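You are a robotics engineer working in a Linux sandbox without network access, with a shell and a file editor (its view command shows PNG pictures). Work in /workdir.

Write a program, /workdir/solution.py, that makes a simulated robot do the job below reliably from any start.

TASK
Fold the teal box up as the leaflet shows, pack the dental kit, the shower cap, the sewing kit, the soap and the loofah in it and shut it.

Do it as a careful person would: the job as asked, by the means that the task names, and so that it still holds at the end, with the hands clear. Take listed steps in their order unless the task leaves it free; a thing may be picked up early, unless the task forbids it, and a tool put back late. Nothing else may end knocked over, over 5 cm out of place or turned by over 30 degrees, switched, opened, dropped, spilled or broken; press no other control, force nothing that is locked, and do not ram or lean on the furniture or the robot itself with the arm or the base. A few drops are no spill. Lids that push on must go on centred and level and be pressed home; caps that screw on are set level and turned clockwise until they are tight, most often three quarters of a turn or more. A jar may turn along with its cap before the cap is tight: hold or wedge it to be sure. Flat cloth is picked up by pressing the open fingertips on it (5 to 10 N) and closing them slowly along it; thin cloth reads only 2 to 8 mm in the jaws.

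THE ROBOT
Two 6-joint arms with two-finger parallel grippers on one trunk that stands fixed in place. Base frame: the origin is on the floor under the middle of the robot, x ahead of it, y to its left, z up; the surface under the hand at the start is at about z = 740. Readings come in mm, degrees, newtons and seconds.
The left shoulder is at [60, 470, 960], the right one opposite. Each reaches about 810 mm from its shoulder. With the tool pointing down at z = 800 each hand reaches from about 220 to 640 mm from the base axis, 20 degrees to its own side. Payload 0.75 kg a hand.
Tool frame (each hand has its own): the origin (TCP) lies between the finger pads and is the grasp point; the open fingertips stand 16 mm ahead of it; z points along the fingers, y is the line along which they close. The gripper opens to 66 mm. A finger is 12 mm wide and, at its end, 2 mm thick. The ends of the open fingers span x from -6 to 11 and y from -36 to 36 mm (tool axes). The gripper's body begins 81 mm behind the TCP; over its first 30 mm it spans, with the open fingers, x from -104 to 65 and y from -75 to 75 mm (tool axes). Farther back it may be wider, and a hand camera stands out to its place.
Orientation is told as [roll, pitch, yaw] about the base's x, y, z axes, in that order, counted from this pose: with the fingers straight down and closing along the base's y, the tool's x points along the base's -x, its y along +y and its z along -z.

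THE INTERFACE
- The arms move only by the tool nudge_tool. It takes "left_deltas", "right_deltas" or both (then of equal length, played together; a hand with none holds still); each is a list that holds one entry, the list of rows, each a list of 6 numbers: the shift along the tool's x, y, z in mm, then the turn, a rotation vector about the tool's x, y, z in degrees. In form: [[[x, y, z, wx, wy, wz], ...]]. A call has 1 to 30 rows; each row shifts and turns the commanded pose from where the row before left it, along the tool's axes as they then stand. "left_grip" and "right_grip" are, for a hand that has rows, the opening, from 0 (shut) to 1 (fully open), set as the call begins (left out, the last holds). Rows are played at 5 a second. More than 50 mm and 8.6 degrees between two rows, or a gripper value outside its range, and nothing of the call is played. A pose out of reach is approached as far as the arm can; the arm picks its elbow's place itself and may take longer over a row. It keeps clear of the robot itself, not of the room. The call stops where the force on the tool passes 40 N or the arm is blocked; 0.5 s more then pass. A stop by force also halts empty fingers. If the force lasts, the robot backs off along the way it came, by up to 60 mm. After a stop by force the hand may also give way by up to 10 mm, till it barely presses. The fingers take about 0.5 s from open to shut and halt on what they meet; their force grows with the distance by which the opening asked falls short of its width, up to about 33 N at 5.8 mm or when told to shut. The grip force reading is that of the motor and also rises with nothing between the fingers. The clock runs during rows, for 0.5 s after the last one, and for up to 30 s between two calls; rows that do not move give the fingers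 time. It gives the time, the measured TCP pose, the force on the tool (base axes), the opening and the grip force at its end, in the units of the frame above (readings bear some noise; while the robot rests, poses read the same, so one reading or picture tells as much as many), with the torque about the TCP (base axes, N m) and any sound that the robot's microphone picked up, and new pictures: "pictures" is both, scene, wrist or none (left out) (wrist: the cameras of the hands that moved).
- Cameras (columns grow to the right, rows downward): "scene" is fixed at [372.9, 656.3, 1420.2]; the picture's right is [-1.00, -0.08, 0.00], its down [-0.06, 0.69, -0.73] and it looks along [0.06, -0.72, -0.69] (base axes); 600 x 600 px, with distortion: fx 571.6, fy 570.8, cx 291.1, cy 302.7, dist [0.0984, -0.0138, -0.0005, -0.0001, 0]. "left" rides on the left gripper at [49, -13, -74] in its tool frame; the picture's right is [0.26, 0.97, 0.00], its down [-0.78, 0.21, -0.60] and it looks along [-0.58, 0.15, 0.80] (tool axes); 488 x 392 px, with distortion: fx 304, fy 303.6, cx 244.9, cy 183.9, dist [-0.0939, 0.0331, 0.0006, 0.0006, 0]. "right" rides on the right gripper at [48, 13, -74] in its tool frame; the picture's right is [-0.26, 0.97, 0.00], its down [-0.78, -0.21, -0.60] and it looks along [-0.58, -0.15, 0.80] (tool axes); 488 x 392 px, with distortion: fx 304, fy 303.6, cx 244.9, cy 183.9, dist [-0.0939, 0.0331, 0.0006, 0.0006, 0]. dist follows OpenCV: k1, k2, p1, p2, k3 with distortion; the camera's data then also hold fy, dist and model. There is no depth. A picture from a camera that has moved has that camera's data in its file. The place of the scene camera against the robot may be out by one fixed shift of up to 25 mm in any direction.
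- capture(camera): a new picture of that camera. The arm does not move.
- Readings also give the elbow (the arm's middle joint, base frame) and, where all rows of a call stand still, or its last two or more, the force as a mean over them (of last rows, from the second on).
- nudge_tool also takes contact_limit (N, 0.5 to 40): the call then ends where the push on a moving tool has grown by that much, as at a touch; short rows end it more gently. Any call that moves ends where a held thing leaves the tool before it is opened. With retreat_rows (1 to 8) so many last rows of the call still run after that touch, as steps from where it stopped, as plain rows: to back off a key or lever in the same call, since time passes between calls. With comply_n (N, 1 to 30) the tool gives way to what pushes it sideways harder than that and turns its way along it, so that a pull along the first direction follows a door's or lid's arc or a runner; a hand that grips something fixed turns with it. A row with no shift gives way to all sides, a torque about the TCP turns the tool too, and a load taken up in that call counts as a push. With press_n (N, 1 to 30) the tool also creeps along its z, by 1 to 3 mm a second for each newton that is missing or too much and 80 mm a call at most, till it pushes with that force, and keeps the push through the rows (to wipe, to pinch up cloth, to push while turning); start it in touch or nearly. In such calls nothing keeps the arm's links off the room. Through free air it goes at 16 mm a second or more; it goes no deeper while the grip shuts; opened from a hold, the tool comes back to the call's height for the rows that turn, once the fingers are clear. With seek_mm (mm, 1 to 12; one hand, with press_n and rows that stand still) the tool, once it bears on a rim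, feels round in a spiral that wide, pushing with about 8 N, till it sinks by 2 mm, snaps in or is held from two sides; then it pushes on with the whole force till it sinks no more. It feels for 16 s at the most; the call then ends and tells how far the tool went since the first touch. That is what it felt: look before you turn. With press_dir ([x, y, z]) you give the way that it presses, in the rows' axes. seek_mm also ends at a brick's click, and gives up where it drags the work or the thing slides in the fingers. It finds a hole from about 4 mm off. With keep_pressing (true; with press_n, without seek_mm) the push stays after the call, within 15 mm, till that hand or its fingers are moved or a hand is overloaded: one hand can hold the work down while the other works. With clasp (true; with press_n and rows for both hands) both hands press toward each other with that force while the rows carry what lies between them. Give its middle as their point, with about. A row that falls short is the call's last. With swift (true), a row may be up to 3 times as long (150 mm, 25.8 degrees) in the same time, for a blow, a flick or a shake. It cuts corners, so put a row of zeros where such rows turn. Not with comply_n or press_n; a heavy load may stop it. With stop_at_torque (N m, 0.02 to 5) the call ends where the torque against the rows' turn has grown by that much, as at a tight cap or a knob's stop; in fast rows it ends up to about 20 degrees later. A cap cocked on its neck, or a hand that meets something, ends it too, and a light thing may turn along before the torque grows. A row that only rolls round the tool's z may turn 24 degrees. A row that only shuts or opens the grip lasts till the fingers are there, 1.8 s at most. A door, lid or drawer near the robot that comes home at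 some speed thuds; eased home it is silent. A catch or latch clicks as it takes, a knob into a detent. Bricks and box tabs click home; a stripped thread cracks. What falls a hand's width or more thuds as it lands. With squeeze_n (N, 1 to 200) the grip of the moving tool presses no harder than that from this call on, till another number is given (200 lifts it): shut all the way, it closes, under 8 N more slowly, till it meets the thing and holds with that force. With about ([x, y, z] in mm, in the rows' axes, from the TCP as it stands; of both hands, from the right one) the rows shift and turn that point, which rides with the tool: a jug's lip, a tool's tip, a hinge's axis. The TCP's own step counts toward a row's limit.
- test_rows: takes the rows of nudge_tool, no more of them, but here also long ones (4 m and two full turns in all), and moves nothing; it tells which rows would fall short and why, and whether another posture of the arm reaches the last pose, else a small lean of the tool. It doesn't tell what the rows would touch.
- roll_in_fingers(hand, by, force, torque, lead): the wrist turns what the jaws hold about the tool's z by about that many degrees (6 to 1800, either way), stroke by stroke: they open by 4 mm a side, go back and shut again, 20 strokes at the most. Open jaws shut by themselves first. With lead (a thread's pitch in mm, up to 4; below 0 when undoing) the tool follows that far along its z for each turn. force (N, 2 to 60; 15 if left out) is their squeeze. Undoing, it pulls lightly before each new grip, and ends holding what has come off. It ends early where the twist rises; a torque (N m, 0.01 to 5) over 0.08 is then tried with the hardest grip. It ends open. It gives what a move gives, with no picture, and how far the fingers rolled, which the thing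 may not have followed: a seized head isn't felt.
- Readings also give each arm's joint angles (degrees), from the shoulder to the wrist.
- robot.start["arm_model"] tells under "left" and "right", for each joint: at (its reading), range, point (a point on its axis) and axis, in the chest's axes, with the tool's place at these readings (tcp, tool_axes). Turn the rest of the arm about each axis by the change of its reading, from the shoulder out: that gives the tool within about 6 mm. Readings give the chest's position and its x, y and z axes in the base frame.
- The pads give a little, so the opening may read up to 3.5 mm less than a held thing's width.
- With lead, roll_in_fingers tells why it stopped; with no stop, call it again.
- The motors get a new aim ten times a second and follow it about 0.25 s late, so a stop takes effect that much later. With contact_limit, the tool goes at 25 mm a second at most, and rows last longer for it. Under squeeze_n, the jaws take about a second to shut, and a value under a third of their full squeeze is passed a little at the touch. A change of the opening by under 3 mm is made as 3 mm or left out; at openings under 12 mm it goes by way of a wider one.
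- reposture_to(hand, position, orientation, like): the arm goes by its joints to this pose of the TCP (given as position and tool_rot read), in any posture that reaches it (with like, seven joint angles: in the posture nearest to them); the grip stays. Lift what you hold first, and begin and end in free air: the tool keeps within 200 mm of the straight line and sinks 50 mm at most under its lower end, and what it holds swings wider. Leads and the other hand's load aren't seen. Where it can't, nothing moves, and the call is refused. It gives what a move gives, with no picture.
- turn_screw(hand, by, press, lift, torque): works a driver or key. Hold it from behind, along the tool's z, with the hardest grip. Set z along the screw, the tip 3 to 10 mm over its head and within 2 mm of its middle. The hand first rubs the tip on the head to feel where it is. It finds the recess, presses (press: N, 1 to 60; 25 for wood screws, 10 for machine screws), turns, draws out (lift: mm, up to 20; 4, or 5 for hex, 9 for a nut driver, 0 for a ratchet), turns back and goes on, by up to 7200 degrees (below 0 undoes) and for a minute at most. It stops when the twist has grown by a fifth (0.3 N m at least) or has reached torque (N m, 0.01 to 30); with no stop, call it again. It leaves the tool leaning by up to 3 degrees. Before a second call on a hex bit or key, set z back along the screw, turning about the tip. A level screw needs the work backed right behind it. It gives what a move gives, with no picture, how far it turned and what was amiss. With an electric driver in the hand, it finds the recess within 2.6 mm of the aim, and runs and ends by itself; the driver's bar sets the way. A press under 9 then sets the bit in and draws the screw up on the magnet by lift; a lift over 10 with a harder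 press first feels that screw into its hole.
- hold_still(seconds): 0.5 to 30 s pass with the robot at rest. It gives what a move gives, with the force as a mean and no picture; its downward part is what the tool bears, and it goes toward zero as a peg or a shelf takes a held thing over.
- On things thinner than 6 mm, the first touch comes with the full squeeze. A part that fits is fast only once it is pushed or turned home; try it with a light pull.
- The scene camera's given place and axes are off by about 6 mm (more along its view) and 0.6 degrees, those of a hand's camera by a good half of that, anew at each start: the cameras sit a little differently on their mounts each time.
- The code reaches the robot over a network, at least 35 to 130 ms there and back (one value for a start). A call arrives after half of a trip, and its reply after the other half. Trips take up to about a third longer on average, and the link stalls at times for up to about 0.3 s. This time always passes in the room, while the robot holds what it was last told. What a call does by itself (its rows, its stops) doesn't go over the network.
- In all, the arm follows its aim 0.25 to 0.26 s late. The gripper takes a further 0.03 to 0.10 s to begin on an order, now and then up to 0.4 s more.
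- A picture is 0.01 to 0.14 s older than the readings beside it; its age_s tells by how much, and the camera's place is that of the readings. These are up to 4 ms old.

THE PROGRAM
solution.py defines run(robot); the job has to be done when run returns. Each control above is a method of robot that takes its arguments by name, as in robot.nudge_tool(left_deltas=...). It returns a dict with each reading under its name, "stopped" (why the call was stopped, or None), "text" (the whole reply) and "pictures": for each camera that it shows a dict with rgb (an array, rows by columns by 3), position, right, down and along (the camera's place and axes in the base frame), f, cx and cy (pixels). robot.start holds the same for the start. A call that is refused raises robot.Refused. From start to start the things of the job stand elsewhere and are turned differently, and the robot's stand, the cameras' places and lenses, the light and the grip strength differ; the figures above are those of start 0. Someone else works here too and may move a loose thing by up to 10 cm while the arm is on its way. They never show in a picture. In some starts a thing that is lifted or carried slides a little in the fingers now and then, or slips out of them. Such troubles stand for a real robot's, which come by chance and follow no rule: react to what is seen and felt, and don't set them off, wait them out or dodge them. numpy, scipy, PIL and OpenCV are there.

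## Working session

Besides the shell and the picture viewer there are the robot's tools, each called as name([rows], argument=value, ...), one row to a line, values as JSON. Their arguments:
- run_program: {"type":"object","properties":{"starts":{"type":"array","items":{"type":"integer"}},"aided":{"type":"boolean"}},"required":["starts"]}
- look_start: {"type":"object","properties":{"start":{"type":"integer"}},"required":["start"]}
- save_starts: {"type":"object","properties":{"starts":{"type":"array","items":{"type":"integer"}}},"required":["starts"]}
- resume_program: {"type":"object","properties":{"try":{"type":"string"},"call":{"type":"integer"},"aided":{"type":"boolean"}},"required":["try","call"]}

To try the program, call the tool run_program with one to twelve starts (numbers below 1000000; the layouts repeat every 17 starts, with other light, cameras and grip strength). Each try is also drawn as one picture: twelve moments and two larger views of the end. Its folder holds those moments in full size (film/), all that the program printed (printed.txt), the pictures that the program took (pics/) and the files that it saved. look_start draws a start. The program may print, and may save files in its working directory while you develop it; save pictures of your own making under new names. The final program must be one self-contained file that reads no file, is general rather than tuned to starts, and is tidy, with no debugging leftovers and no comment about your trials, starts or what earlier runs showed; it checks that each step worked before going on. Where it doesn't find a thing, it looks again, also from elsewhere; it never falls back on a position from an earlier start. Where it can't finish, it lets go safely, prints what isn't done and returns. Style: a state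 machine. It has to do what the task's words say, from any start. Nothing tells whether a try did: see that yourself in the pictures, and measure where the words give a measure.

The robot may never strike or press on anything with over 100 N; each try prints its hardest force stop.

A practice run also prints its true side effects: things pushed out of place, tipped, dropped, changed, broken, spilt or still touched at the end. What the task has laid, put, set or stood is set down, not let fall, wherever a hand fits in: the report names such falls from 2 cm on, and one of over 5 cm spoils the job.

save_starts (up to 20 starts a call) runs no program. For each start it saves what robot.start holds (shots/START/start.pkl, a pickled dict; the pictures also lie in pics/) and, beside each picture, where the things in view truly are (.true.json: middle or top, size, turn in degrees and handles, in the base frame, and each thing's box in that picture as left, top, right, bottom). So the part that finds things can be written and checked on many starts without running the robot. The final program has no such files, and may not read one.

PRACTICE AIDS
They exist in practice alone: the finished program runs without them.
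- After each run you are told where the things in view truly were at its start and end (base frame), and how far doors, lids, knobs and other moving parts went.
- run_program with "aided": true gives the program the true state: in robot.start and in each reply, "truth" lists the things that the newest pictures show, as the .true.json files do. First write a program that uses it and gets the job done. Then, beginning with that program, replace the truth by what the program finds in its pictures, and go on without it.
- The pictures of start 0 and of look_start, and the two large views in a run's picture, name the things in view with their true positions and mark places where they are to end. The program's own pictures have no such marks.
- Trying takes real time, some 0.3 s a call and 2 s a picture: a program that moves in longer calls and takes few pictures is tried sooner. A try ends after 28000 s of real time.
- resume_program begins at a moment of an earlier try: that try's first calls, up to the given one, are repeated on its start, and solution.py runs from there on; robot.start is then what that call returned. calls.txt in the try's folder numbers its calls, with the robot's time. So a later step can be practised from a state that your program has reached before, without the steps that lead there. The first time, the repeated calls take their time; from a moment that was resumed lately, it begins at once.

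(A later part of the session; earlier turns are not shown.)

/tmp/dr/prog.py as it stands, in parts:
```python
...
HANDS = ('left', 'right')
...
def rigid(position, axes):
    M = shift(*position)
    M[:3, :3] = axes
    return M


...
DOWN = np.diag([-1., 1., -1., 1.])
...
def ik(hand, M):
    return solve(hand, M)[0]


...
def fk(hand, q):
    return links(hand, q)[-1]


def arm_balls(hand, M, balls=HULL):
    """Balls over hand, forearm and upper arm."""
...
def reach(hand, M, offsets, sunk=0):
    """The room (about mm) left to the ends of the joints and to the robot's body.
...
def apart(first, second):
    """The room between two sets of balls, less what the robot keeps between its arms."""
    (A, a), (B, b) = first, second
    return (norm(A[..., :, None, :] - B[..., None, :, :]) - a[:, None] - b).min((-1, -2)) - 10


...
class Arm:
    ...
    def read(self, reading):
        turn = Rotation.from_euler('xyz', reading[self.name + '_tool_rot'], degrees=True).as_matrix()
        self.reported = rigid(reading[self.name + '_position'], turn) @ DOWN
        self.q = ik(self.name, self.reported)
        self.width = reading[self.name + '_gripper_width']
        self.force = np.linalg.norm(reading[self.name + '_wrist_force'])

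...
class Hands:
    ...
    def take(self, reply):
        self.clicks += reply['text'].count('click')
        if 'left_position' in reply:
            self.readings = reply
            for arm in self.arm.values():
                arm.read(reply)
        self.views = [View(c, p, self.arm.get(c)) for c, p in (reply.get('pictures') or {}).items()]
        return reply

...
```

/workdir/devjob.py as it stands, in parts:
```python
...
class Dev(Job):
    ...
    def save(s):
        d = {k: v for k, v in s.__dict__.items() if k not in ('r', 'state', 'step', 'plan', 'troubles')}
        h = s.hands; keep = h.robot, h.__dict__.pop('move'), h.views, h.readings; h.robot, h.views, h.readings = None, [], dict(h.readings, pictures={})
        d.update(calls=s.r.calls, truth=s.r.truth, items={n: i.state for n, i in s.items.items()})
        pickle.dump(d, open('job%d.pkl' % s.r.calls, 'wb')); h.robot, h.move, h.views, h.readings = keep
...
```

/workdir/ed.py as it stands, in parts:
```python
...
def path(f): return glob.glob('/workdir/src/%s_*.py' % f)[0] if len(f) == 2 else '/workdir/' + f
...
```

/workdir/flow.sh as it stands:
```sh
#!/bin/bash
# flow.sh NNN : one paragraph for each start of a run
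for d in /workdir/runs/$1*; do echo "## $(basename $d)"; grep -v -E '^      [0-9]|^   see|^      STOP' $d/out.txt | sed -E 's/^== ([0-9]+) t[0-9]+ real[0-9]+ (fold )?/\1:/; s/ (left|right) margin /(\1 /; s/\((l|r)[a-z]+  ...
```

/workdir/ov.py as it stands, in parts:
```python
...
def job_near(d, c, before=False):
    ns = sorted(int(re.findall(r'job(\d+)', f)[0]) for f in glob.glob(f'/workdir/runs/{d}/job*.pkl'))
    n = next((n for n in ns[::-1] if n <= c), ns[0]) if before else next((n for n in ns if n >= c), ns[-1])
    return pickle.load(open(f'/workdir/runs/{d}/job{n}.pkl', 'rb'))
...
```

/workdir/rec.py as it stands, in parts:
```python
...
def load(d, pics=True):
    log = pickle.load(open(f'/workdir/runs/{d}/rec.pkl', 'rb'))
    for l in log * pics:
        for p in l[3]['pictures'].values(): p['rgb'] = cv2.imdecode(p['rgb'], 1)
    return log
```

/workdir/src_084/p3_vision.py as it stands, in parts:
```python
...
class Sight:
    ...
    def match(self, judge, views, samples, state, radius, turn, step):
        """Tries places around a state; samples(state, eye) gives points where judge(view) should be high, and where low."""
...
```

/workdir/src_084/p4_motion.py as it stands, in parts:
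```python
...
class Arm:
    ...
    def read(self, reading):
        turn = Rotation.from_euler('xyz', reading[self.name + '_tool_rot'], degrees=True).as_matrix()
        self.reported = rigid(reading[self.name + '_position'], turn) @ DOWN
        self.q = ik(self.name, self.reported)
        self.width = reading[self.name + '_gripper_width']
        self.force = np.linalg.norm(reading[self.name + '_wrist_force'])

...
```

```bash
cd /workdir && ./flow.sh 085 | cut -c1-900; cat calls.sh; awk '/fold front/{n++} n==1' runs/085_start63/out.txt | sed -E 's/ R=.*//' | cut -c1-170 | head -36
```

```text
## 085_start53
0:survey 22:right(l28) 58:mv 58:make_room 78:mv 90:left(r28) 121:rfe(l22) 146:mv 158:lfe(r24) 182:rbe(l28) 206:mv 218:lbe(l28) 243:mv 255:front(r24) 288:front(r28) 312:inner(r22) 351:tabs(l28) 366:back(r20) the box seems moved 370:review 378:back(r19) 406:mv 418:rwing(l28) 450:lwing(r28) 481:flap(l28) 513:set_out 525:put_board_back 547:pack 567:pack the box seems moved 592:pack 614:pack 635:pack 657:pack 681:inspect 685:shut(l16) 716:finish The box is folded, packed and shut. == end 717 t1163 real1583 ['back', 'dental kit', 'flap', 'front', 'inner', 'left', 'lbe', 'lfe', 'lwing', 'loofah', 'right', 'rbe', 'rfe', 'rwing', 'sewing kit' 
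## 085_start54
0:survey 27:right(l28) 61:mv 73:left(r28) 108:rfe(l28) 133:lbe(l12) 158:mv 170:lfe(r28) 194:rbe(l28) 219:front(r13) 253:inner(r18) 287:tabs(l28) 302:mv 315:back(r28) 343:mv 355:rwing(l28) 386:lwing(r14) 418:flap(l26) 448:set_out 461:pack 482:pack 505:pack 528:pack 536:pack 556:pack 578:pack 600:mv 612:inspect 616:shut(l15) 648:finish The box is folded, packed and shut. == end 650 t1034 real1445 ['back', 'dental kit', 'flap', 'front', 'inner', 'left', 'lbe', 'lfe', 'lwing', 'loofah', 'right', 'rbe', 'rfe', 'rwing', 'sewing kit' 
## 085_start59
0:survey 24:right(l28) 58:mv 70:left(r27) 101:rfe(l24) 126:mv 126:make_room 144:mv 156:lfe(r28) 180:rbe(l28) 204:lbe(l20) 230:mv 242:front(r28) front: out of reach The right hand is held up: out of reach Trouble: out of reach The right hand is held up: out of reach The left hand is held up: out of reach 266:review 277:front(r28) 311:mv 323:inner(r26) 357:tabs(l28) 373:back(r17) 402:mv 414:rwing(l28) 446:lwing(r28) 477:flap(l28) 508:set_out 521:put_board_back 539:pack 560:pack 583:pack 604:pack 627:pack 627:set_out 640:pack 660:pack 681:mv 695:inspect 699:shut(l15) 729:finish The box is folded, packed and shut. == end 730 t1238 real1680 ['back', 'dental kit', 'flap', 'front', 'inner', 'left', 'lbe', 'lfe', 'lwing', 'loofah', 'right', 'rbe', 'rfe', 'rwing', 'sewing kit' 
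## 085_start63
0:survey 25:mv 39:right(l15) 73:mv 73:make_room Trouble: the fingers stand on something 118:review 127:mv 139:left(l28) 170:rfe(l28) 194:lfe(l28) 219:rbe(l22) 244:lbe(l28) 270:front(l21) 304:front(l21) front: the finger has missed the edge 327:front(l20) front: the finger has missed the edge 350:front(l20) front: the finger has missed the edge == end 373 t569 real817 ['left', 'lbe', 'lfe', 'right', 'rbe', 'rfe'] 
#!/bin/bash
# calls.sh run from to [drop-regex]: the moves between two call numbers
awk -v a=$2 -v b=$3 '/^      [0-9]/{n=$1} n>=a && n<=b' /workdir/runs/$1/out.txt | sed -E -e 's/  */ /g' -e "s/ (${4:-zzz})=[-0-9/]+//g" | cut -c1-220
== 270 t447 real638 fold front left margin 21
      271 L[7 -174 48] e[1 1 -1] F[-8 0 -4] g66 R[24 53 38] e[4 -2 2] F[3 11 3] g0 385,206,742/168/0
      275 R[24 53 16] e[4 -2 2] F[4 11 4] g0 385,206,742/168/0
      276 R[14 56 8] e[-6 1 2] F[2 6 3] g0 385,206,742/168/0
      277 R[14 56 4] e[-6 1 -1] F[-1 -3 19] g0 385,206,741/168/0
      279 L[91 -13 48] e[1 0 -1] F[0 6 2] g66 R[-143 -4 4] e[-1 -6 -1] F[3 -1 20] g0 385,206,741/168/0
      280 L[85 -12 14] e[-1 1 -2] F[0 -2 3] g66 R[-143 -4 4] e[-1 -6 -1] F[2 0 20] g0 385,206,741/168/0
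      281 L[85 -17 6] e[0 -4 2] F[0 4 4] g66 R[-143 -4 4] e[-1 -6 -1] F[2 0 21] g0 385,206,741/168/0
      282 L[85 -17 5] e[0 -4 0] F[1 2 5] g66 R[-143 -4 4] e[-1 -6 -2] F[3 0 21] g0 385,206,741/168/0
      283 L[80 -17 6] e[1 -4 2] F[1 3 1] g66 R[-143 -4 4] e[-1 -6 -2] F[1 -1 21] g0 385,206,741/168/0
      284 L[76 -17 6] e[0 -4 1] F[5 -2 -5] g66 R[-143 -4 4] e[-1 -6 -2] F[-8 1 23] g0 385,206,741/168/0
      285 L[76 -17 6] e[0 -3 1] F[6 3 2] g66 R[-143 -4 4] e[-1 -6 -2] F[-10 1 24] g0 384,206,741/168/0 fr=2
      286 L[76 -17 6] e[0 -3 1] F[6 4 2] g66 R[-143 -4 4] e[-1 -6 -2] F[-9 2 24] g0 384,206,741/168/0 fr=2
      287 L[74 -5 8] e[-1 -2 1] F[5 -9 -6] g66 R[-143 -4 4] e[-1 -6 -2] F[-9 2 24] g0 384,206,741/168/0 fr=2
      288 L[65 -6 49] e[-1 -2 2] F[6 -1 -4] g66 R[-143 -4 4] e[-1 -6 -2] F[-9 3 24] g0 384,206,741/168/0 fr=14 to=11 in=10
      289 L[30 -2 49] e[-5 0 0] F[3 -2 4] g66 R[-143 -4 4] e[-1 -6 -2] F[-8 2 23] g0 384,206,741/168/0 fr=31 to=26 in=13
      290 L[-3 -9 35] e[-5 -1 1] F[4 3 4] g66 R[-143 -4 4] e[-1 -6 -2] F[3 -1 21] g0 384,206,741/168/0 fr=56 to=18 in=6
      291 L[-4 -9 35] e[-5 -1 1] F[4 3 3] g66 R[-143 -4 4] e[-1 -6 -2] F[6 -3 22] g0 384,206,741/168/0 fr=56 to=18 in=5
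      292 L[40 -8 25] e[1 1 2] F[0 -1 2] g66 R[-143 -4 4] e[-2 -6 -1] F[9 -3 20] g0 384,206,741/168/0 fr=27 to=11
      293 L[22 -7 19] e[-7 2 2] F[1 -2 4] g66 R[-143 -4 4] e[-1 -6 -2] F[1 -2 24] g0 384,205,741/168/0 fr=33 to=11 in=2
      294 L[11 -5 32] e[-13 4 3] F[1 -3 -6] g66 R[-143 -4 4] e[-1 -6 -2] F[-4 1 23] g0 384,206,741/168/0 fr=41 to=12 in=2
      295 L[-9 -7 60] e[-7 2 -1] F[2 -1 -8] g66 R[-143 -4 4] e[-1 -6 -2] F[-4 -1 24] g0 384,206,741/168/0 fr=68 to=11
      296 L[35 -9 36] e[0 0 1] F[1 -1 4] g66 R[-143 -4 4] e[-1 -6 -2] F[10 -3 23] g0 384,206,741/168/0 fr=36 to=11
      297 L[39 -10 118] e[0 -1 1] F[0 -1 -5] g66 R[-143 -4 4] e[-1 -6 -2] F[10 -4 23] g0 384,206,741/168/0 fr=30 to=11
      298 R[14 55 5] e[-6 1 -1] F[3 7 4] g0 385,207,741/168/0 fr=30 to=11
      299 R[14 58 65] e[-6 3 -6] F[-1 -2 -5] g0 385,206,742/168/0 fr=30 to=11
      300 L[78 -112 218] e[-1 1 0] F[-2 0 -4] g66 R[144 31 156] e[5 0 1] F[-1 -1 4] g66 385,206,742/168/0 fr=30 to=11
   see 304 box [381.2 207.8 167.9   0. ] err [-3.8  1.8] -0.1 tilt 0 moved 1 fr=31/30 to=5/11 in=5/1
```

```bash
cd /workdir && cat > fronts.py <<'E'
import sys, glob, re
for d in sorted(sum((glob.glob('runs/%s*' % a) for a in sys.argv[1:]), [])):
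    try: T = open(d + '/out.txt').read()
    except OSError: continue
    for part in T.split('\n== ')[1:]:
        head = part.split('\n')[0].split()
        if head[3:5] == ['fold', 'front']:
            h = head[5][0].upper()
            L = [l for l in part.split('\n') if re.match(r'      \d', l) and 'L[' in l and 'R[' in l][:-1]
            A = ['/'.join((re.findall(k + r'=(-?\d+)', l) or ['0'])[0] for k in ('fr', 'to', 'in')) for l in L]
            E = [re.findall(h + r'\[[^]]*\] e(\[[^]]*\])', l)[0] for l in L]
            print(d[5:], head[0], h, head[7], *A[-10:-7], *E[-9:-7], '|', A[-6], A[-3], A[-1], *[l[:40] for l in part.split('\n') if l.startswith('front')])
E
python3 fronts.py 079 080 082 083 085; awk '/fold front/{n++} n==2' runs/085_start63/out.txt | sed -E 's/ R=.*//' | cut -c1-170 | sed -n '5,14p'
```

```text
079_start0 201 L 28 12/10/9 4/49/17 9/112/14 [-4 -2 2] [-3 -2 0] | 0/59/6 57/71/6 25/60/6
079_start1 222 L 12 12/9/8 0/39/18 8/113/12 [9 0 3] [0 0 -2] | 0/60/4 62/64/4 27/60/4
079_start10 269 L 28 12/9/8 8/18/15 8/118/10 [19 1 2] [-3 1 0] | 0/63/0 62/67/0 28/63/0
079_start13 227 R 28 10/7/7 6/14/13 6/98/30 [26 8 -3] [-2 5 3] | 0/52/15 57/66/15 25/52/15
079_start3 222 R 28 10/8/8 6/41/23 8/110/19 [-2 3 4] [0 1 0] | 0/59/9 62/63/9 28/59/9
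079_start3 255 R 28 27/59/9 27/59/9 30/113/8 [1 -2 1] [3 -2 5] | 22/63/9 68/63/9 31/63/9
079_start6 228 R 21 9/9/8 4/44/20 8/111/17 [-2 4 3] [-2 2 1] | 0/59/7 55/77/7 24/59/7
080_start19 231 R 28 9/7/6 0/21/20 6/98/41 [25 8 -4] [-2 1 0] | 0/52/22 56/53/22 25/52/22
080_start21 196 R 28 9/10/9 11/41/17 7/119/14 [-4 2 2] [-3 2 -1] | 0/63/6 62/74/6 27/63/6
080_start24 203 L 28 12/9/8 5/46/18 9/107/15 [-4 -3 2] [1 -3 1] | 0/57/6 56/67/6 25/57/6
080_start25 237 L 27 11/11/10 7/51/13 12/122/9 [-7 1 -5] [-2 2 -1] | 2/64/3 65/65/3 29/65/3
080_start28 212 L 28 12/9/8 6/44/20 9/113/16 [-3 -2 1] [0 -3 -1] | 0/60/7 67/64/7 30/61/7
080_start29 251 L 28 12/9/8 10/36/18 7/114/14 [1 -3 2] [-2 -2 1] | 0/60/6 63/66/6 28/61/6
080_start31 269 L 25 12/9/8 4/45/16 8/120/13 [2 3 2] [-3 3 -2] | 0/64/5 61/69/5 27/65/5
080_start32 226 R 28 7/10/9 10/41/21 8/117/17 [-5 0 1] [-6 -1 1] | 0/62/8 64/65/8 29/63/8
082_start34 235 L 17 12/9/8 8/44/17 8/109/14 [-5 -2 2] [-2 -3 2] | 0/57/5 53/71/5 23/57/5
082_start37 236 R 28 8/8/7 4/22/42 7/22/114 [2 7 2] [2 4 0] | 0/9/61 52/10/62 23/9/61
082_start39 247 R 28 9/8/7 0/22/19 7/22/117 [23 8 -2] [-2 3 2] | 0/9/63 54/10/63 23/9/63
082_start40 250 L 28 12/8/8 0/40/20 10/110/15 [8 -5 2] [1 -4 0] | 0/58/6 56/75/6 25/59/6
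082_start43 309 R 22 9/7/6 6/14/13 8/112/19 [27 8 -4] [0 3 1] | 0/60/9 50/63/9 22/60/9
082_start44 269 L 28 13/10/9 2/53/17 8/114/13 [-5 -4 2] [-3 -2 1] | 0/60/5 65/63/5 29/60/5
082_start44 302 L 28 29/60/5 29/60/5 30/115/5 [-1 -1 0] [5 -1 1] | 28/64/5 69/64/5 32/64/5
082_start50 240 L 28 10/12/11 7/50/14 9/125/10 [-7 1 -5] [-4 3 -2] | 0/66/3 63/67/3 28/67/3
083_start17 203 L 28 3/0/0 13/12/11 7/62/13 [0 -3 2] [-6 -1 1] | 6/122/10 14/70/0 30/65/0
083_start37 249 R 28 10/10/9 9/60/13 8/125/10 [-5 0 2] [-5 1 0] | 0/66/0 69/69/0 32/67/0
083_start39 251 L 28 13/11/10 8/62/12 5/117/10 [-7 -4 1] [-4 -4 3] | 0/62/0 62/68/0 28/63/0
083_start40 234 L 28 13/10/9 9/61/13 9/118/10 [-7 -1 2] [-1 -2 0] | 0/63/0 62/66/0 28/63/0
083_start43 281 L 28 13/11/10 7/59/15 10/118/11 [-5 -1 2] [-2 -4 0] | 4/63/3 67/64/3 31/63/3
083_start44 263 L 28 14/12/11 9/59/14 9/117/10 [-6 -3 3] [-3 -3 2] | 2/62/0 63/65/0 28/62/0
083_start46 239 L 28 14/11/10 8/59/13 5/116/10 [-5 -3 2] [-2 -4 0] | 0/62/0 61/65/0 27/63/0
083_start50 225 L 27 11/12/11 3/65/13 6/126/10 [-6 1 -3] [-5 1 -3] | 0/67/0 62/72/0 28/68/0
085_start53 255 R 24 9/10/10 8/64/12 5/127/10 [-5 -1 1] [-6 0 1] | 0/68/0 64/70/0 29/68/0
085_start53 288 R 28 29/68/0 29/68/0 32/121/0 [0 0 1] [3 2 4] | 23/69/0 71/68/0 33/68/0
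085_start54 219 R 13 11/8/8 5/66/14 3/122/12 [-7 -1 0] [-5 -1 -1] | 0/66/4 58/69/4 26/66/4
085_start59 242 R 28 0/0/0 0/0/0 0/0/0 [-1 0 0] [-2 2 0] | 0/0/0 2/0/0 8/62/12 front: out of reach
085_start59 277 R 28 0/65/0 0/92/3 4/133/7 [-15 -9 0] [-10 -8 0] | 0/74/0 66/75/0 30/74/0
085_start63 270 L 21 14/11/10 31/26/13 56/18/6 [-5 0 0] [-5 -1 1] | 27/11/0 68/11/0 30/11/0
085_start63 304 L 21 | 30/11/0 6/10/0 12/10/0 front: the finger has missed the edge
085_start63 327 L 20 | 20/10/0 7/10/0 10/10/0 front: the finger has missed the edge
085_start63 350 L 20 | 19/10/0 6/10/0 10/10/0 front: the finger has missed the edge
      312 R[24 54 4] e[4 -1 -1] F[-2 -8 21] g0 385,206,741/168/0 fr=30 to=11
      314 L[89 -11 49] e[-1 0 -1] F[0 5 1] g66 R[-141 6 4] e[1 4 -1] F[8 -2 22] g0 385,206,741/168/0 fr=30 to=11
      315 L[84 -11 15] e[-2 1 -1] F[0 -3 4] g66 R[-141 6 4] e[1 4 -1] F[9 -3 22] g0 385,206,741/168/0 fr=17 to=10
      316 L[84 -14 6] e[0 -2 1] F[0 5 5] g66 R[-141 6 4] e[1 4 -1] F[7 -2 21] g0 385,206,741/168/0 fr=8 to=10
      317 L[84 -15 5] e[0 -3 0] F[0 0 5] g66 R[-141 6 4] e[1 4 -1] F[8 -2 21] g0 385,206,741/168/0 fr=6 to=10
      318 L[80 -15 5] e[1 -4 1] F[0 3 4] g66 R[-141 6 4] e[1 4 -1] F[7 -2 22] g0 385,206,741/168/0 fr=8 to=10
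      319 L[67 -14 6] e[-9 -2 1] F[1 -1 -4] g66 R[-141 6 4] e[1 4 -1] F[-2 -1 22] g0 385,206,741/168/0 fr=12 to=10
front: the finger has missed the edge
      320 L[3 -152 6] e[-1 1 1] F[6 0 3] g66 385,206,741/168/0 fr=14 to=10
      321 L[2 -154 115] e[-2 -1 1] F[-1 0 -5] g66 385,206,741/168/0 fr=20 to=10
```

```bash
cd /workdir && ./calls.sh 085_start59 256 268 'R|L|rfe|lfe|rbe|lbe' | cut -c1-200; ./calls.sh 085_start63 73 118 'R|L|rfe|lfe|rbe|lbe' | grep -v -E "see.*(kit|cap|soap|loofah)" | cut -c1-170
```

```text
 256 R[75 -8 5] e[1 2 1] F[11 -10 9] g66 L[-140 -6 1] e[2 0 -2] F[-8 -1 22] g0 368,97,741/22/0
 257 R[76 -9 6] e[1 2 1] F[4 8 4] g66 L[-139 -6 1] e[2 0 -2] F[-7 0 21] g0 368,97,741/22/0
 258 R[76 -10 7] e[1 1 1] F[4 3 2] g66 L[-139 -6 1] e[2 0 -2] F[-8 0 22] g0 368,97,741/22/0 fr=2
 259 R[76 2 7] e[2 2 0] F[12 -10 6] g66 L[-139 -6 1] e[2 0 -2] F[-7 -1 21] g0 368,97,741/22/0 fr=2
 260 R[70 1 44] e[5 3 -3] F[7 0 -4] g66 L[-139 -6 1] e[2 0 -2] F[-8 -1 21] g0 368,97,741/22/0 fr=11 to=9 in=8
 261 R[28 0 49] e[-6 -1 1] F[11 -9 3] g66 L[-139 -6 1] e[2 0 -2] F[-8 1 22] g0 368,97,741/22/0 fr=8 to=62 in=12
 STOP out of reach
 262 R[1 -5 36] e[0 0 0] F[11 -10 3] g66 L[-139 -6 1] e[2 0 -2] F[-5 0 24] g0 368,97,741/22/0 fr=2 to=112 in=10
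front: out of reach
 STOP out of reach
 263 R[0 -85 36] e[0 0 0] F[3 -2 2] g66 369,97,741/22/0 fr=4 to=116 in=10
The right hand is held up: out of reach
 STOP out of reach
 264 L[0 53 1] e[0 0 0] F[1 5 22] g0 369,97,741/22/0 fr=4 to=117 in=10
Trouble: out of reach
 STOP out of reach
 265 R[1 -85 36] e[0 0 0] F[4 -1 3] g66 369,97,741/22/0 fr=4 to=117 in=9
The right hand is held up: out of reach
 STOP out of reach
 266 L[2 52 1] e[0 0 0] F[1 7 19] g13 367,97,741/22/0 fr=3 to=118 in=8
The left hand is held up: out of reach
== 266 t449 real663 review
 267 L[102 -1 183] e[-7 -1 -17] F[0 0 -5] g66 R[-116 -13 201] e[-11 10 -1] F[11 9 -2] g66 323,147,742/17/0 to=66
 see 272 box [328.2 146.7 16.6 0. ] err [ 5.2 -0.3] -0.4 tilt 0 moved 67 to=0/66
 74 L[-113 -135 276] e[1 0 -1] F[4 6 -1] g66 R[-159 -39 196] e[-2 -3 -5] F[15 -4 1] g66 320,247,742/83/0
 see 78 board [578.1 60.2 740. -46.7] ('err', array([-2.9, 3.2]), np.float64(0.3))
 79 L[-59 -223 56] e[0 2 -1] F[0 -1 3] g0 R[-742 -104 175] e[0 2 1] F[1 -6 0] g66 320,247,742/83/0
 80 L[-59 -223 32] e[0 2 0] F[-1 -1 3] g0 320,247,742/83/0
 81 L[-61 -226 5] e[-2 -1 2] F[3 8 7] g0 320,247,742/83/0
 82 L[-62 -227 5] e[-2 -2 2] F[3 4 7] g0 320,247,742/83/0
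 83 L[-79 -233 5] e[-5 1 2] F[3 5 6] g0 320,247,742/83/0
 84 L[-178 -291 5] e[-6 2 2] F[9 12 6] g0 320,247,742/83/0
 85 L[-178 -292 5] e[-6 1 2] F[9 13 5] g0 320,247,742/83/0
 86 L[-178 -291 5] e[0 0 0] F[4 5 -1] g0 320,247,742/83/0
 87 L[-179 -292 5] e[0 0 1] F[0 0 -2] g0 320,247,742/83/0
 88 L[-178 -289 64] e[1 2 -6] F[0 -1 -5] g0 320,247,742/83/0
 89 L[-166 -190 137] e[1 1 -5] F[-7 -12 -3] g66 R[-409 -166 218] e[0 2 0] F[-3 6 0] g66 320,247,742/83/0
 see 93 board [654.5 -26.8 740. -48.7] ('err', array([-0.5, 4.2]), np.float64(0.3))
 94 L[-67 -391 60] e[3 0 1] F[0 -1 2] g0 320,247,742/83/0
 95 L[-67 -392 36] e[3 -1 2] F[2 8 4] g0 320,247,742/83/0
 96 L[-75 -389 5] e[-5 2 1] F[2 8 5] g0 320,247,742/83/0
 97 L[-74 -390 4] e[-4 1 0] F[0 6 8] g0 320,247,742/83/0
 98 L[-76 -389 4] e[-1 0 0] F[1 -9 -1] g0 320,247,742/83/0
 99 L[-109 -373 4] e[2 0 0] F[1 -9 -1] g0 320,247,742/83/0
 100 L[-109 -373 4] e[2 0 0] F[2 -9 -1] g0 320,247,742/83/0
 101 L[-108 -372 3] e[1 1 -1] F[-2 -8 -2] g0 320,247,742/83/0
 102 L[-108 -372 3] e[1 1 0] F[-2 -7 -5] g0 320,247,742/83/0
 103 L[-106 -372 63] e[4 2 -5] F[-4 -11 -7] g0 320,247,742/83/0
 104 L[-91 -361 150] e[2 1 -6] F[-1 -3 -4] g66 R[-408 -166 218] e[0 1 -1] F[-3 6 1] g66 320,247,742/83/0
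 see 108 board [647.1 -54. 740. -44.7] ('err', array([-2.9, 4. ]), np.float64(0.3))
 109 R[-352 -429 61] e[0 0 2] F[-5 9 4] g0 320,247,742/83/0
 110 R[-351 -430 38] e[0 -1 4] F[-2 3 3] g0 320,247,742/83/0
 111 R[-351 -434 18] e[1 -5 14] F[-8 12 20] g0 320,247,742/83/0
 112 R[-350 -434 18] e[1 -5 14] F[-4 5 17] g0 320,247,742/83/0
Trouble: the fingers stand on something
 113 L[-89 -362 149] e[2 1 -4] F[-5 -15 -1] g66 320,247,742/83/0
 114 L[-90 -362 167] e[1 0 -6] F[-1 -2 -4] g66 320,247,742/83/0
 116 R[-350 -435 20] e[0 -1 2] F[1 -4 -3] g14 320,247,742/83/0
 117 R[-351 -432 112] e[-1 2 -8] F[1 -1 -6] g14 320,247,742/83/0
== 118 t213 real276 review
```

```bash
cd /workdir && cat > /tmp/a.py <<'E'
import sys; sys.path.insert(0, '/workdir')
import rec, glob, ov, pickle
from prog import *
np.set_printoptions(precision=0, suppress=True, linewidth=200)
def rep(r, h): return rigid(r[h + '_position'], Rotation.from_euler('xyz', r[h + '_tool_rot'], degrees=True).as_matrix()) @ DOWN
for d in sorted(glob.glob('runs/08[0235]*') + glob.glob('runs/079*')):
    L = rec.load(d[5:], False); J = ov.job_near(d[5:], 0); off = J['room'].offsets; least = []
    for c, n, a, r, t in L:
        if 'left_position' not in r: continue
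        P = {h: rep(r, h) for h in HANDS}; Q = {h: fk(h, ik(h, P[h]) + off[h]) for h in HANDS}
        g = [apart(*[arm_balls(h, X[h]) for h in HANDS]) for X in (P, Q)]
        if 'out of reach' in r['text']: print(d[5:], c, np.array(g), np.array([reach(h, P[h], 0) for h in HANDS]), [l for l in r['text'].split('\n') if 'reach' in l][0][:150])
        else: least.append(g)
    print('   ', d[5:], np.min(least, 0), end='')
E
python3 /tmp/a.py | cut -c1-420
```

```text
079_start0 320 [63. 72.] [16. 19.] left hand out of reach, approached as far as the arm can: row 3 (row 3: the arm would meet the robot's body; short by 9.0 mm and 1.0 degrees)
079_start0 339 [62. 71.] [16. 18.] left hand out of reach, approached as far as the arm can: row 3 (row 3: the arm would meet the robot's body; short by 10.0 mm and 1.0 degrees)
    079_start0 [16. 22.]    079_start1 [18. 15.]    079_start10 [4. 4.]    079_start13 [20. 19.]    079_start2 [41. 40.]    079_start3 [17. 19.]    079_start6 [16. 17.]    079_start9 [52. 44.]    080_start19 [15. 13.]    080_start21 [11. 14.]    080_start24 [14. 13.]    080_start25 [12. 11.]    080_start28 [15. 14.]    080_start29 [15. 17.]    080_start31 [12. 13.]    080_start32 [ 2. 13.]    082_start34 [16. 17.]   
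083_start43 791 [46. 44.] [89. 13.] right hand out of reach, approached as far as the arm can: row 4 (row 4: the arm would meet the robot's body; short by 15.0 mm and 0.0 degrees)
    083_start43 [-2.  8.]    083_start44 [16. 15.]    083_start46 [ 8. 19.]    083_start50 [12. 11.]    085_start53 [10.  8.]    085_start54 [-3.  6.]085_start59 262 [ 9. 15.] [37. 45.] right hand out of reach, approached as far as the arm can: row 8 (row 8: the arm would meet the other arm; short by 4.0 mm and 1.0 degrees)
085_start59 263 [ 6. 13.] [37. 44.] right hand out of reach, approached as far as the arm can: row 1 (row 1: the arm would meet the other arm; short by 5.0 mm and 0.0 degrees)
085_start59 264 [ 6. 13.] [37. 45.] left hand out of reach, approached as far as the arm can: row 1 (row 1: the arm would meet the other arm; short by 9.0 mm and 1.0 degrees)
085_start59 265 [ 6. 13.] [37. 45.] right hand out of reach, approached as far as the arm can: row 1 (row 1: the arm would meet the other arm; short by 6.0 mm and 1.0 degrees)
085_start59 266 [ 6. 13.] [37. 45.] left hand out of reach, approached as far as the arm can: row 1 (row 1: the arm would meet the other arm; short by 4.0 mm and 0.0 degrees)
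    085_start59 [3. 6.]    085_start63 [26. 29.]
```

```bash
cd /workdir && cat > /tmp/a.py <<'E'
import glob, pickle
seen = []
for f in sorted(glob.glob('runs/0[2-7]*/rec.pkl')):
    try: L = pickle.load(open(f, 'rb'))
    except Exception: continue
    for l in L:
        seen += [x for x in l[3]['text'].split('\n') if 'out of reach' in x]
print(len(seen)); print(*[s[55:330] for s in sorted(set(seen), key=len)[-9:]], sep='\n')
E
python3 /tmp/a.py; grep -h -o "approached as far.*" runs/0*/printed.txt | awk '{print length, $0}' | sort -n | tail -n 3 | cut -c1-300
```

```text
12
an: row 1 (row 1: the arm would meet the robot's body; short by 9.0 mm and 1.0 degrees)
an: row 1 (row 1: the arm would meet the robot's body; short by 7.0 mm and 0.0 degrees)
n: row 7 (row 7: the arm would meet the robot's body; short by 26.0 mm and 4.0 degrees)
n: row 3 (row 3: the arm would meet the robot's body; short by 10.0 mm and 1.0 degrees)
n: row 6 (row 6: the arm would meet the robot's body; short by 17.0 mm and 2.0 degrees)
n: row 8 (row 8: the arm would meet the robot's body; short by 27.0 mm and 4.0 degrees)
an: row 1 (row 1: the arm would meet the robot's body; short by 10.0 mm and 1.0 degrees)
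an: row 3 (row 3: the arm would meet the robot's body; short by 13.0 mm and 1.0 degrees)
n: row 4 (row 4: joint 6 at its end (1 is at the shoulder); short by 6.0 mm and 5.0 degrees)
120 approached as far as the arm can: row 13 (row 13: the arm would meet the robot's body; short by 15.0 mm and 1.0 degrees)
124 approached as far as the arm can: row 1 (row 1: joint 5 at its end (1 is at the shoulder); short by 27.0 mm and 6.0 degrees)
124 approached as far as the arm can: row 9 (row 9: joint 5 at its end (1 is at the shoulder); short by 14.0 mm and 0.0 degrees)
```

```bash
cd /workdir && cat > /tmp/a.py <<'E'
import glob, pickle, re
for f in sorted(glob.glob('runs/0[2-8]*/rec.pkl')):
    try: L = pickle.load(open(f, 'rb'))
    except Exception: continue
    for p, l in zip(L, L[1:]):
        for x in l[3]['text'].split('\n'):
            if 'out of reach' in x: print(f[5:16], l[0], re.findall(r'can: (.*?) \(', x), [len(v[0]) for k, v in l[2].items() if 'deltas' in k], round(l[3]['time'] - p[3].get('time', 0), 1), l[3]['stopped'], end=' | ')
print(); print(pickle.load(open('runs/085_start59/rec.pkl', 'rb'))[264][3]['text'][:420])
E
python3 /tmp/a.py
```

```text
059_start12 12 ['row 7'] [] 16.1 None | 059_start16 11 ['row 8'] [] 12.1 None | 059_start2/ 11 ['row 6'] [] 12.2 None | 060_start2/ 170 ['row 4'] [] 1.5 None | 061_start7/ 179 ['row 17'] [] 322.8 None | 061_start7/ 183 ['row 1'] [] 0.8 None | 077_start3/ 130 ['row 1'] [3] 0.9 None | 077_start3/ 146 ['row 1'] [3] 0.8 None | 077_start3/ 162 ['row 1'] [4] 254.5 None | 077_start3/ 179 ['row 3'] [3] 1.3 None | 079_start0/ 320 ['row 3'] [3] 1.1 None | 079_start0/ 339 ['row 3'] [3] 1.2 None | 083_start43 769 ['row 5'] [7] 1.6 None | 083_start43 791 ['row 4'] [7] 1.4 None | 085_start59 262 ['row 8'] [9, 9] 2.2 None | 085_start59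 263 ['row 1'] [3] 0.9 None | 085_start59 264 ['row 1'] [2] 0.8 None | 085_start59 265 ['row 1'] [3] 0.9 None | 085_start59 266 ['row 1'] [3] 0.8 None | 
time: 447.5
left_position: [350.7, 150.2, 758.3]
left_tool_rot: [0.0, -0.8, 110.0]
left_wrist_force: [-1.3, 5.3, 21.6]
left_wrist_torque: [0.24, 0.18, -0.01]
left_gripper_width: 0.0
left_gripper_force: 26.2
left_joint angles: [47.9, 35.4, 0.0, 99.6, -0.5, 45.7, 158.1]
left_elbow: [209.1, 305.0, 1169.8]
left hand out of reach, approached as far as the arm can: row 1 (row 1: the arm would meet the other arm; short by 9
```

```bash
cd /workdir && P=runs/084_start54/pics; ls $P/*.png | sed 's/.*\///; s/.png//; s/_\(.\).*/\1/' | tail -n 95 | head -n 62 | tr '\n' ' '; python3 - <<'E'
import glob
from PIL import Image, ImageDraw
F = sorted(glob.glob('runs/084_start54/pics/*scene.png'))[-26:-14]
W = Image.new('RGB', (4 * 330, 3 * 330))
for k, f in enumerate(F):
    i = Image.open(f).convert('RGB').crop((200, 150, 500, 450)).resize((330, 330)); ImageDraw.Draw(i).text((3, 3), f[-13:], fill='yellow'); W.paste(i, (k % 4 * 330, k // 4 * 330))
W.save('v/a.png')
E
```

```text
682s 690r 691l 692s 695r 696l 697s 699l 700r 701s 705l 717r 718l 719s 721r 722l 723s 725l 726r 727s 731l 745r 746l 747s 749r 750l 751s 754l 755r 756s 761l 771r 772l 773s 775l 776s 783r 784l 785s 787r 788l 789s 792l 793r 794s 798l 808r 809l 810s 812r 813l 814s 816l 817r 818s 823l 833r 834l 835s 837r 838l 839s 
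```

View /workdir/v/a.png

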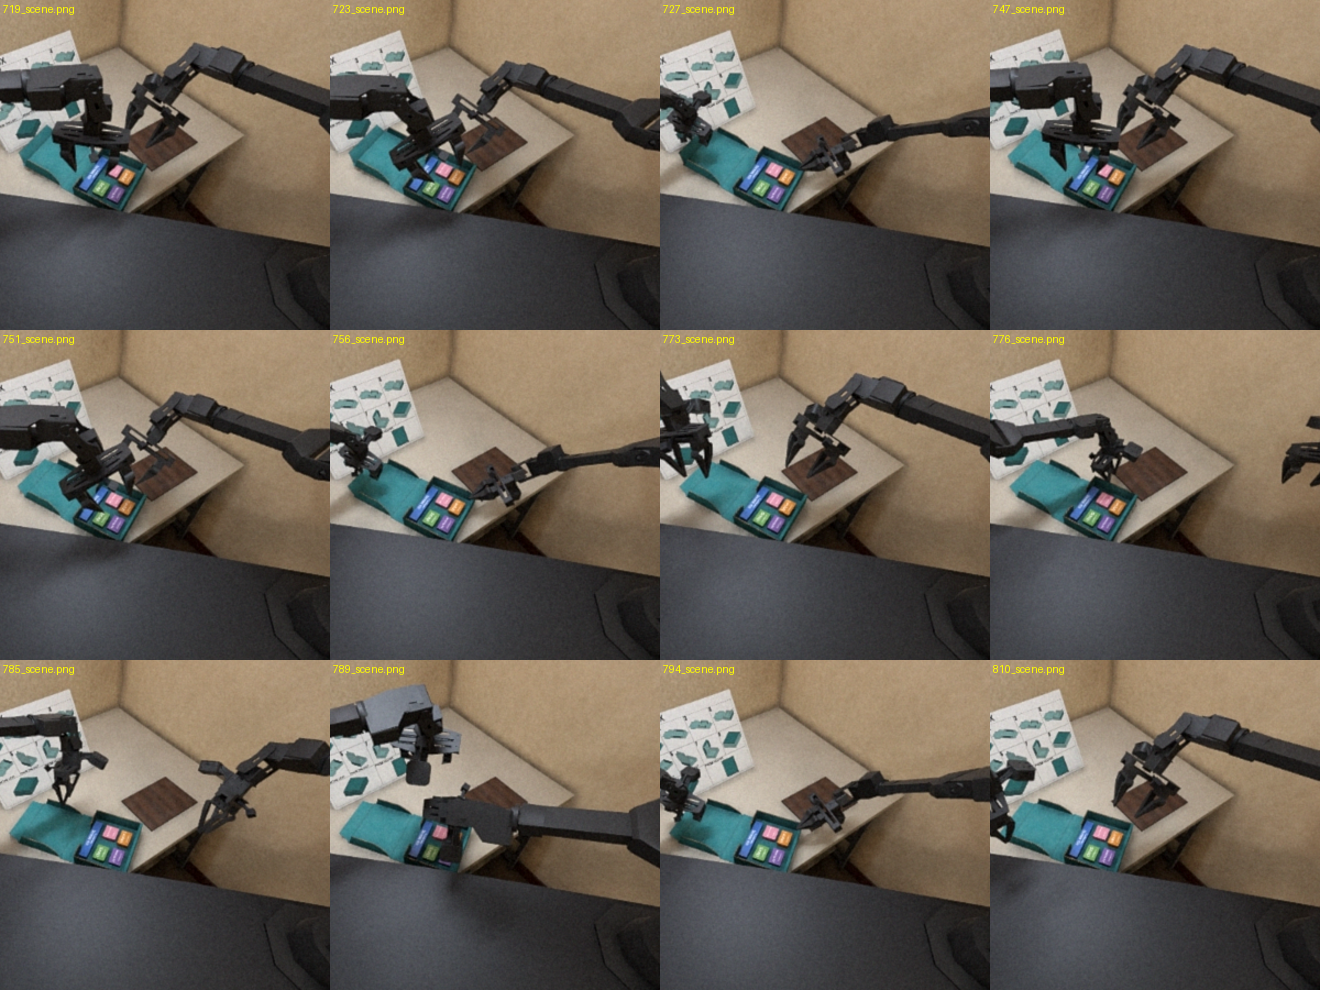

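```bash
cd /workdir && python3 - <<'E'
import glob, json
from prog import *
from PIL import Image, ImageDraw
P = 'runs/084_start54/pics/'
W = Image.new('RGB', (3 * 440, 2 * 354))
for k, f in enumerate(['695_right', '696_left', '705_left', '717_right', '718_left', '731_left']):
    i = Image.open(P + f + '.png').convert('RGB').resize((440, 354)); ImageDraw.Draw(i).text((3, 3), f, fill='yellow'); W.paste(i, (k % 3 * 440, k // 3 * 354))
W.save('v/a.png')
for f in ['705_left', '731_left', '761_left', '798_left']:
    c = json.load(open(P + f + '.json')); print(f, c['position'], c['along'])
for f in sorted(glob.glob('runs/085_start54/pics/*left.json'))[-3:-1]:
    c = json.load(open(f)); print(f, c['position'], c['along'])
E
awk '/fold shut/{n++} n==1' runs/085_start54/out.txt | sed -E 's/ (R|L|rfe|lfe|rbe|lbe|fr|to|in|rw|lw)=[-0-9/]+//g' | cut -c1-170 | sed -n '1,12p'
```

```text
705_left [332.7, 304.0, 921.8] [0.7149, -0.0749, -0.6952]
731_left [340.6, 307.8, 895.0] [0.7174, -0.0884, -0.6911]
761_left [340.2, 310.0, 875.7] [0.7206, -0.0876, -0.6878]
798_left [279.1, 309.9, 878.0] [0.7262, 0.0355, -0.6866]
runs/085_start54/pics/650_left.json [320.1, 281.6, 991.1] [0.722, -0.0683, -0.6885]
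runs/085_start54/pics/656_left.json [320.1, 281.6, 991.1] [0.722, -0.0683, -0.6885]
== 616 t977 real1359 fold shut left margin 15
      618 L[-16 244 172] e[0 -1 0] F[8 -1 0] g66 R[43 -81 86] e[-2 -2 -2] F[1 -1 3] g0 325,37,741/-18/0 fl=58
      622 R[43 -79 66] e[-2 -1 -1] F[-4 -5 3] g0 325,37,741/-18/0 fl=58
      623 R[48 -79 58] e[3 0 0] F[-4 -5 4] g0 325,37,741/-18/0 fl=58
      624 R[50 -77 55] e[5 2 -3] F[-2 0 20] g0 324,36,741/-19/0 fl=58
      626 L[159 0 171] e[-1 0 0] F[1 5 1] g66 R[-163 -65 55] e[2 -5 -3] F[0 2 22] g0 324,36,741/-19/0 fl=58
      627 L[159 1 91] e[-1 2 0] F[-1 -1 3] g66 R[-163 -65 55] e[2 -5 -3] F[-1 3 21] g0 324,36,741/-19/0 ba=33 fl=58
      628 L[-141 -1 141] e[1 0 1] F[8 7 1] g66 R[-163 -65 55] e[2 -5 -3] F[0 2 22] g0 324,36,742/-19/0 li=52 fl=58
      629 L[-120 3 127] e[1 1 0] F[-7 -7 1] g66 R[-163 -65 55] e[2 -5 -3] F[3 0 20] g0 324,36,741/-19/0 li=59 fl=67
      630 L[-121 3 114] e[0 2 -3] F[4 9 2] g59 R[-163 -65 55] e[2 -5 -3] F[6 -1 20] g0 324,36,741/-19/0 li=68 fl=80
      631 L[-119 4 109] e[0 4 -1] F[2 7 3] g50 R[-163 -65 55] e[2 -5 -3] F[6 -1 22] g0 324,36,741/-19/0 li=70 fl=107
      632 L[-124 1 99] e[-1 2 -2] F[4 9 2] g50 R[-163 -65 55] e[2 -5 -3] F[6 -2 21] g0 325,36,741/-19/0 li=73 fl=107
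```

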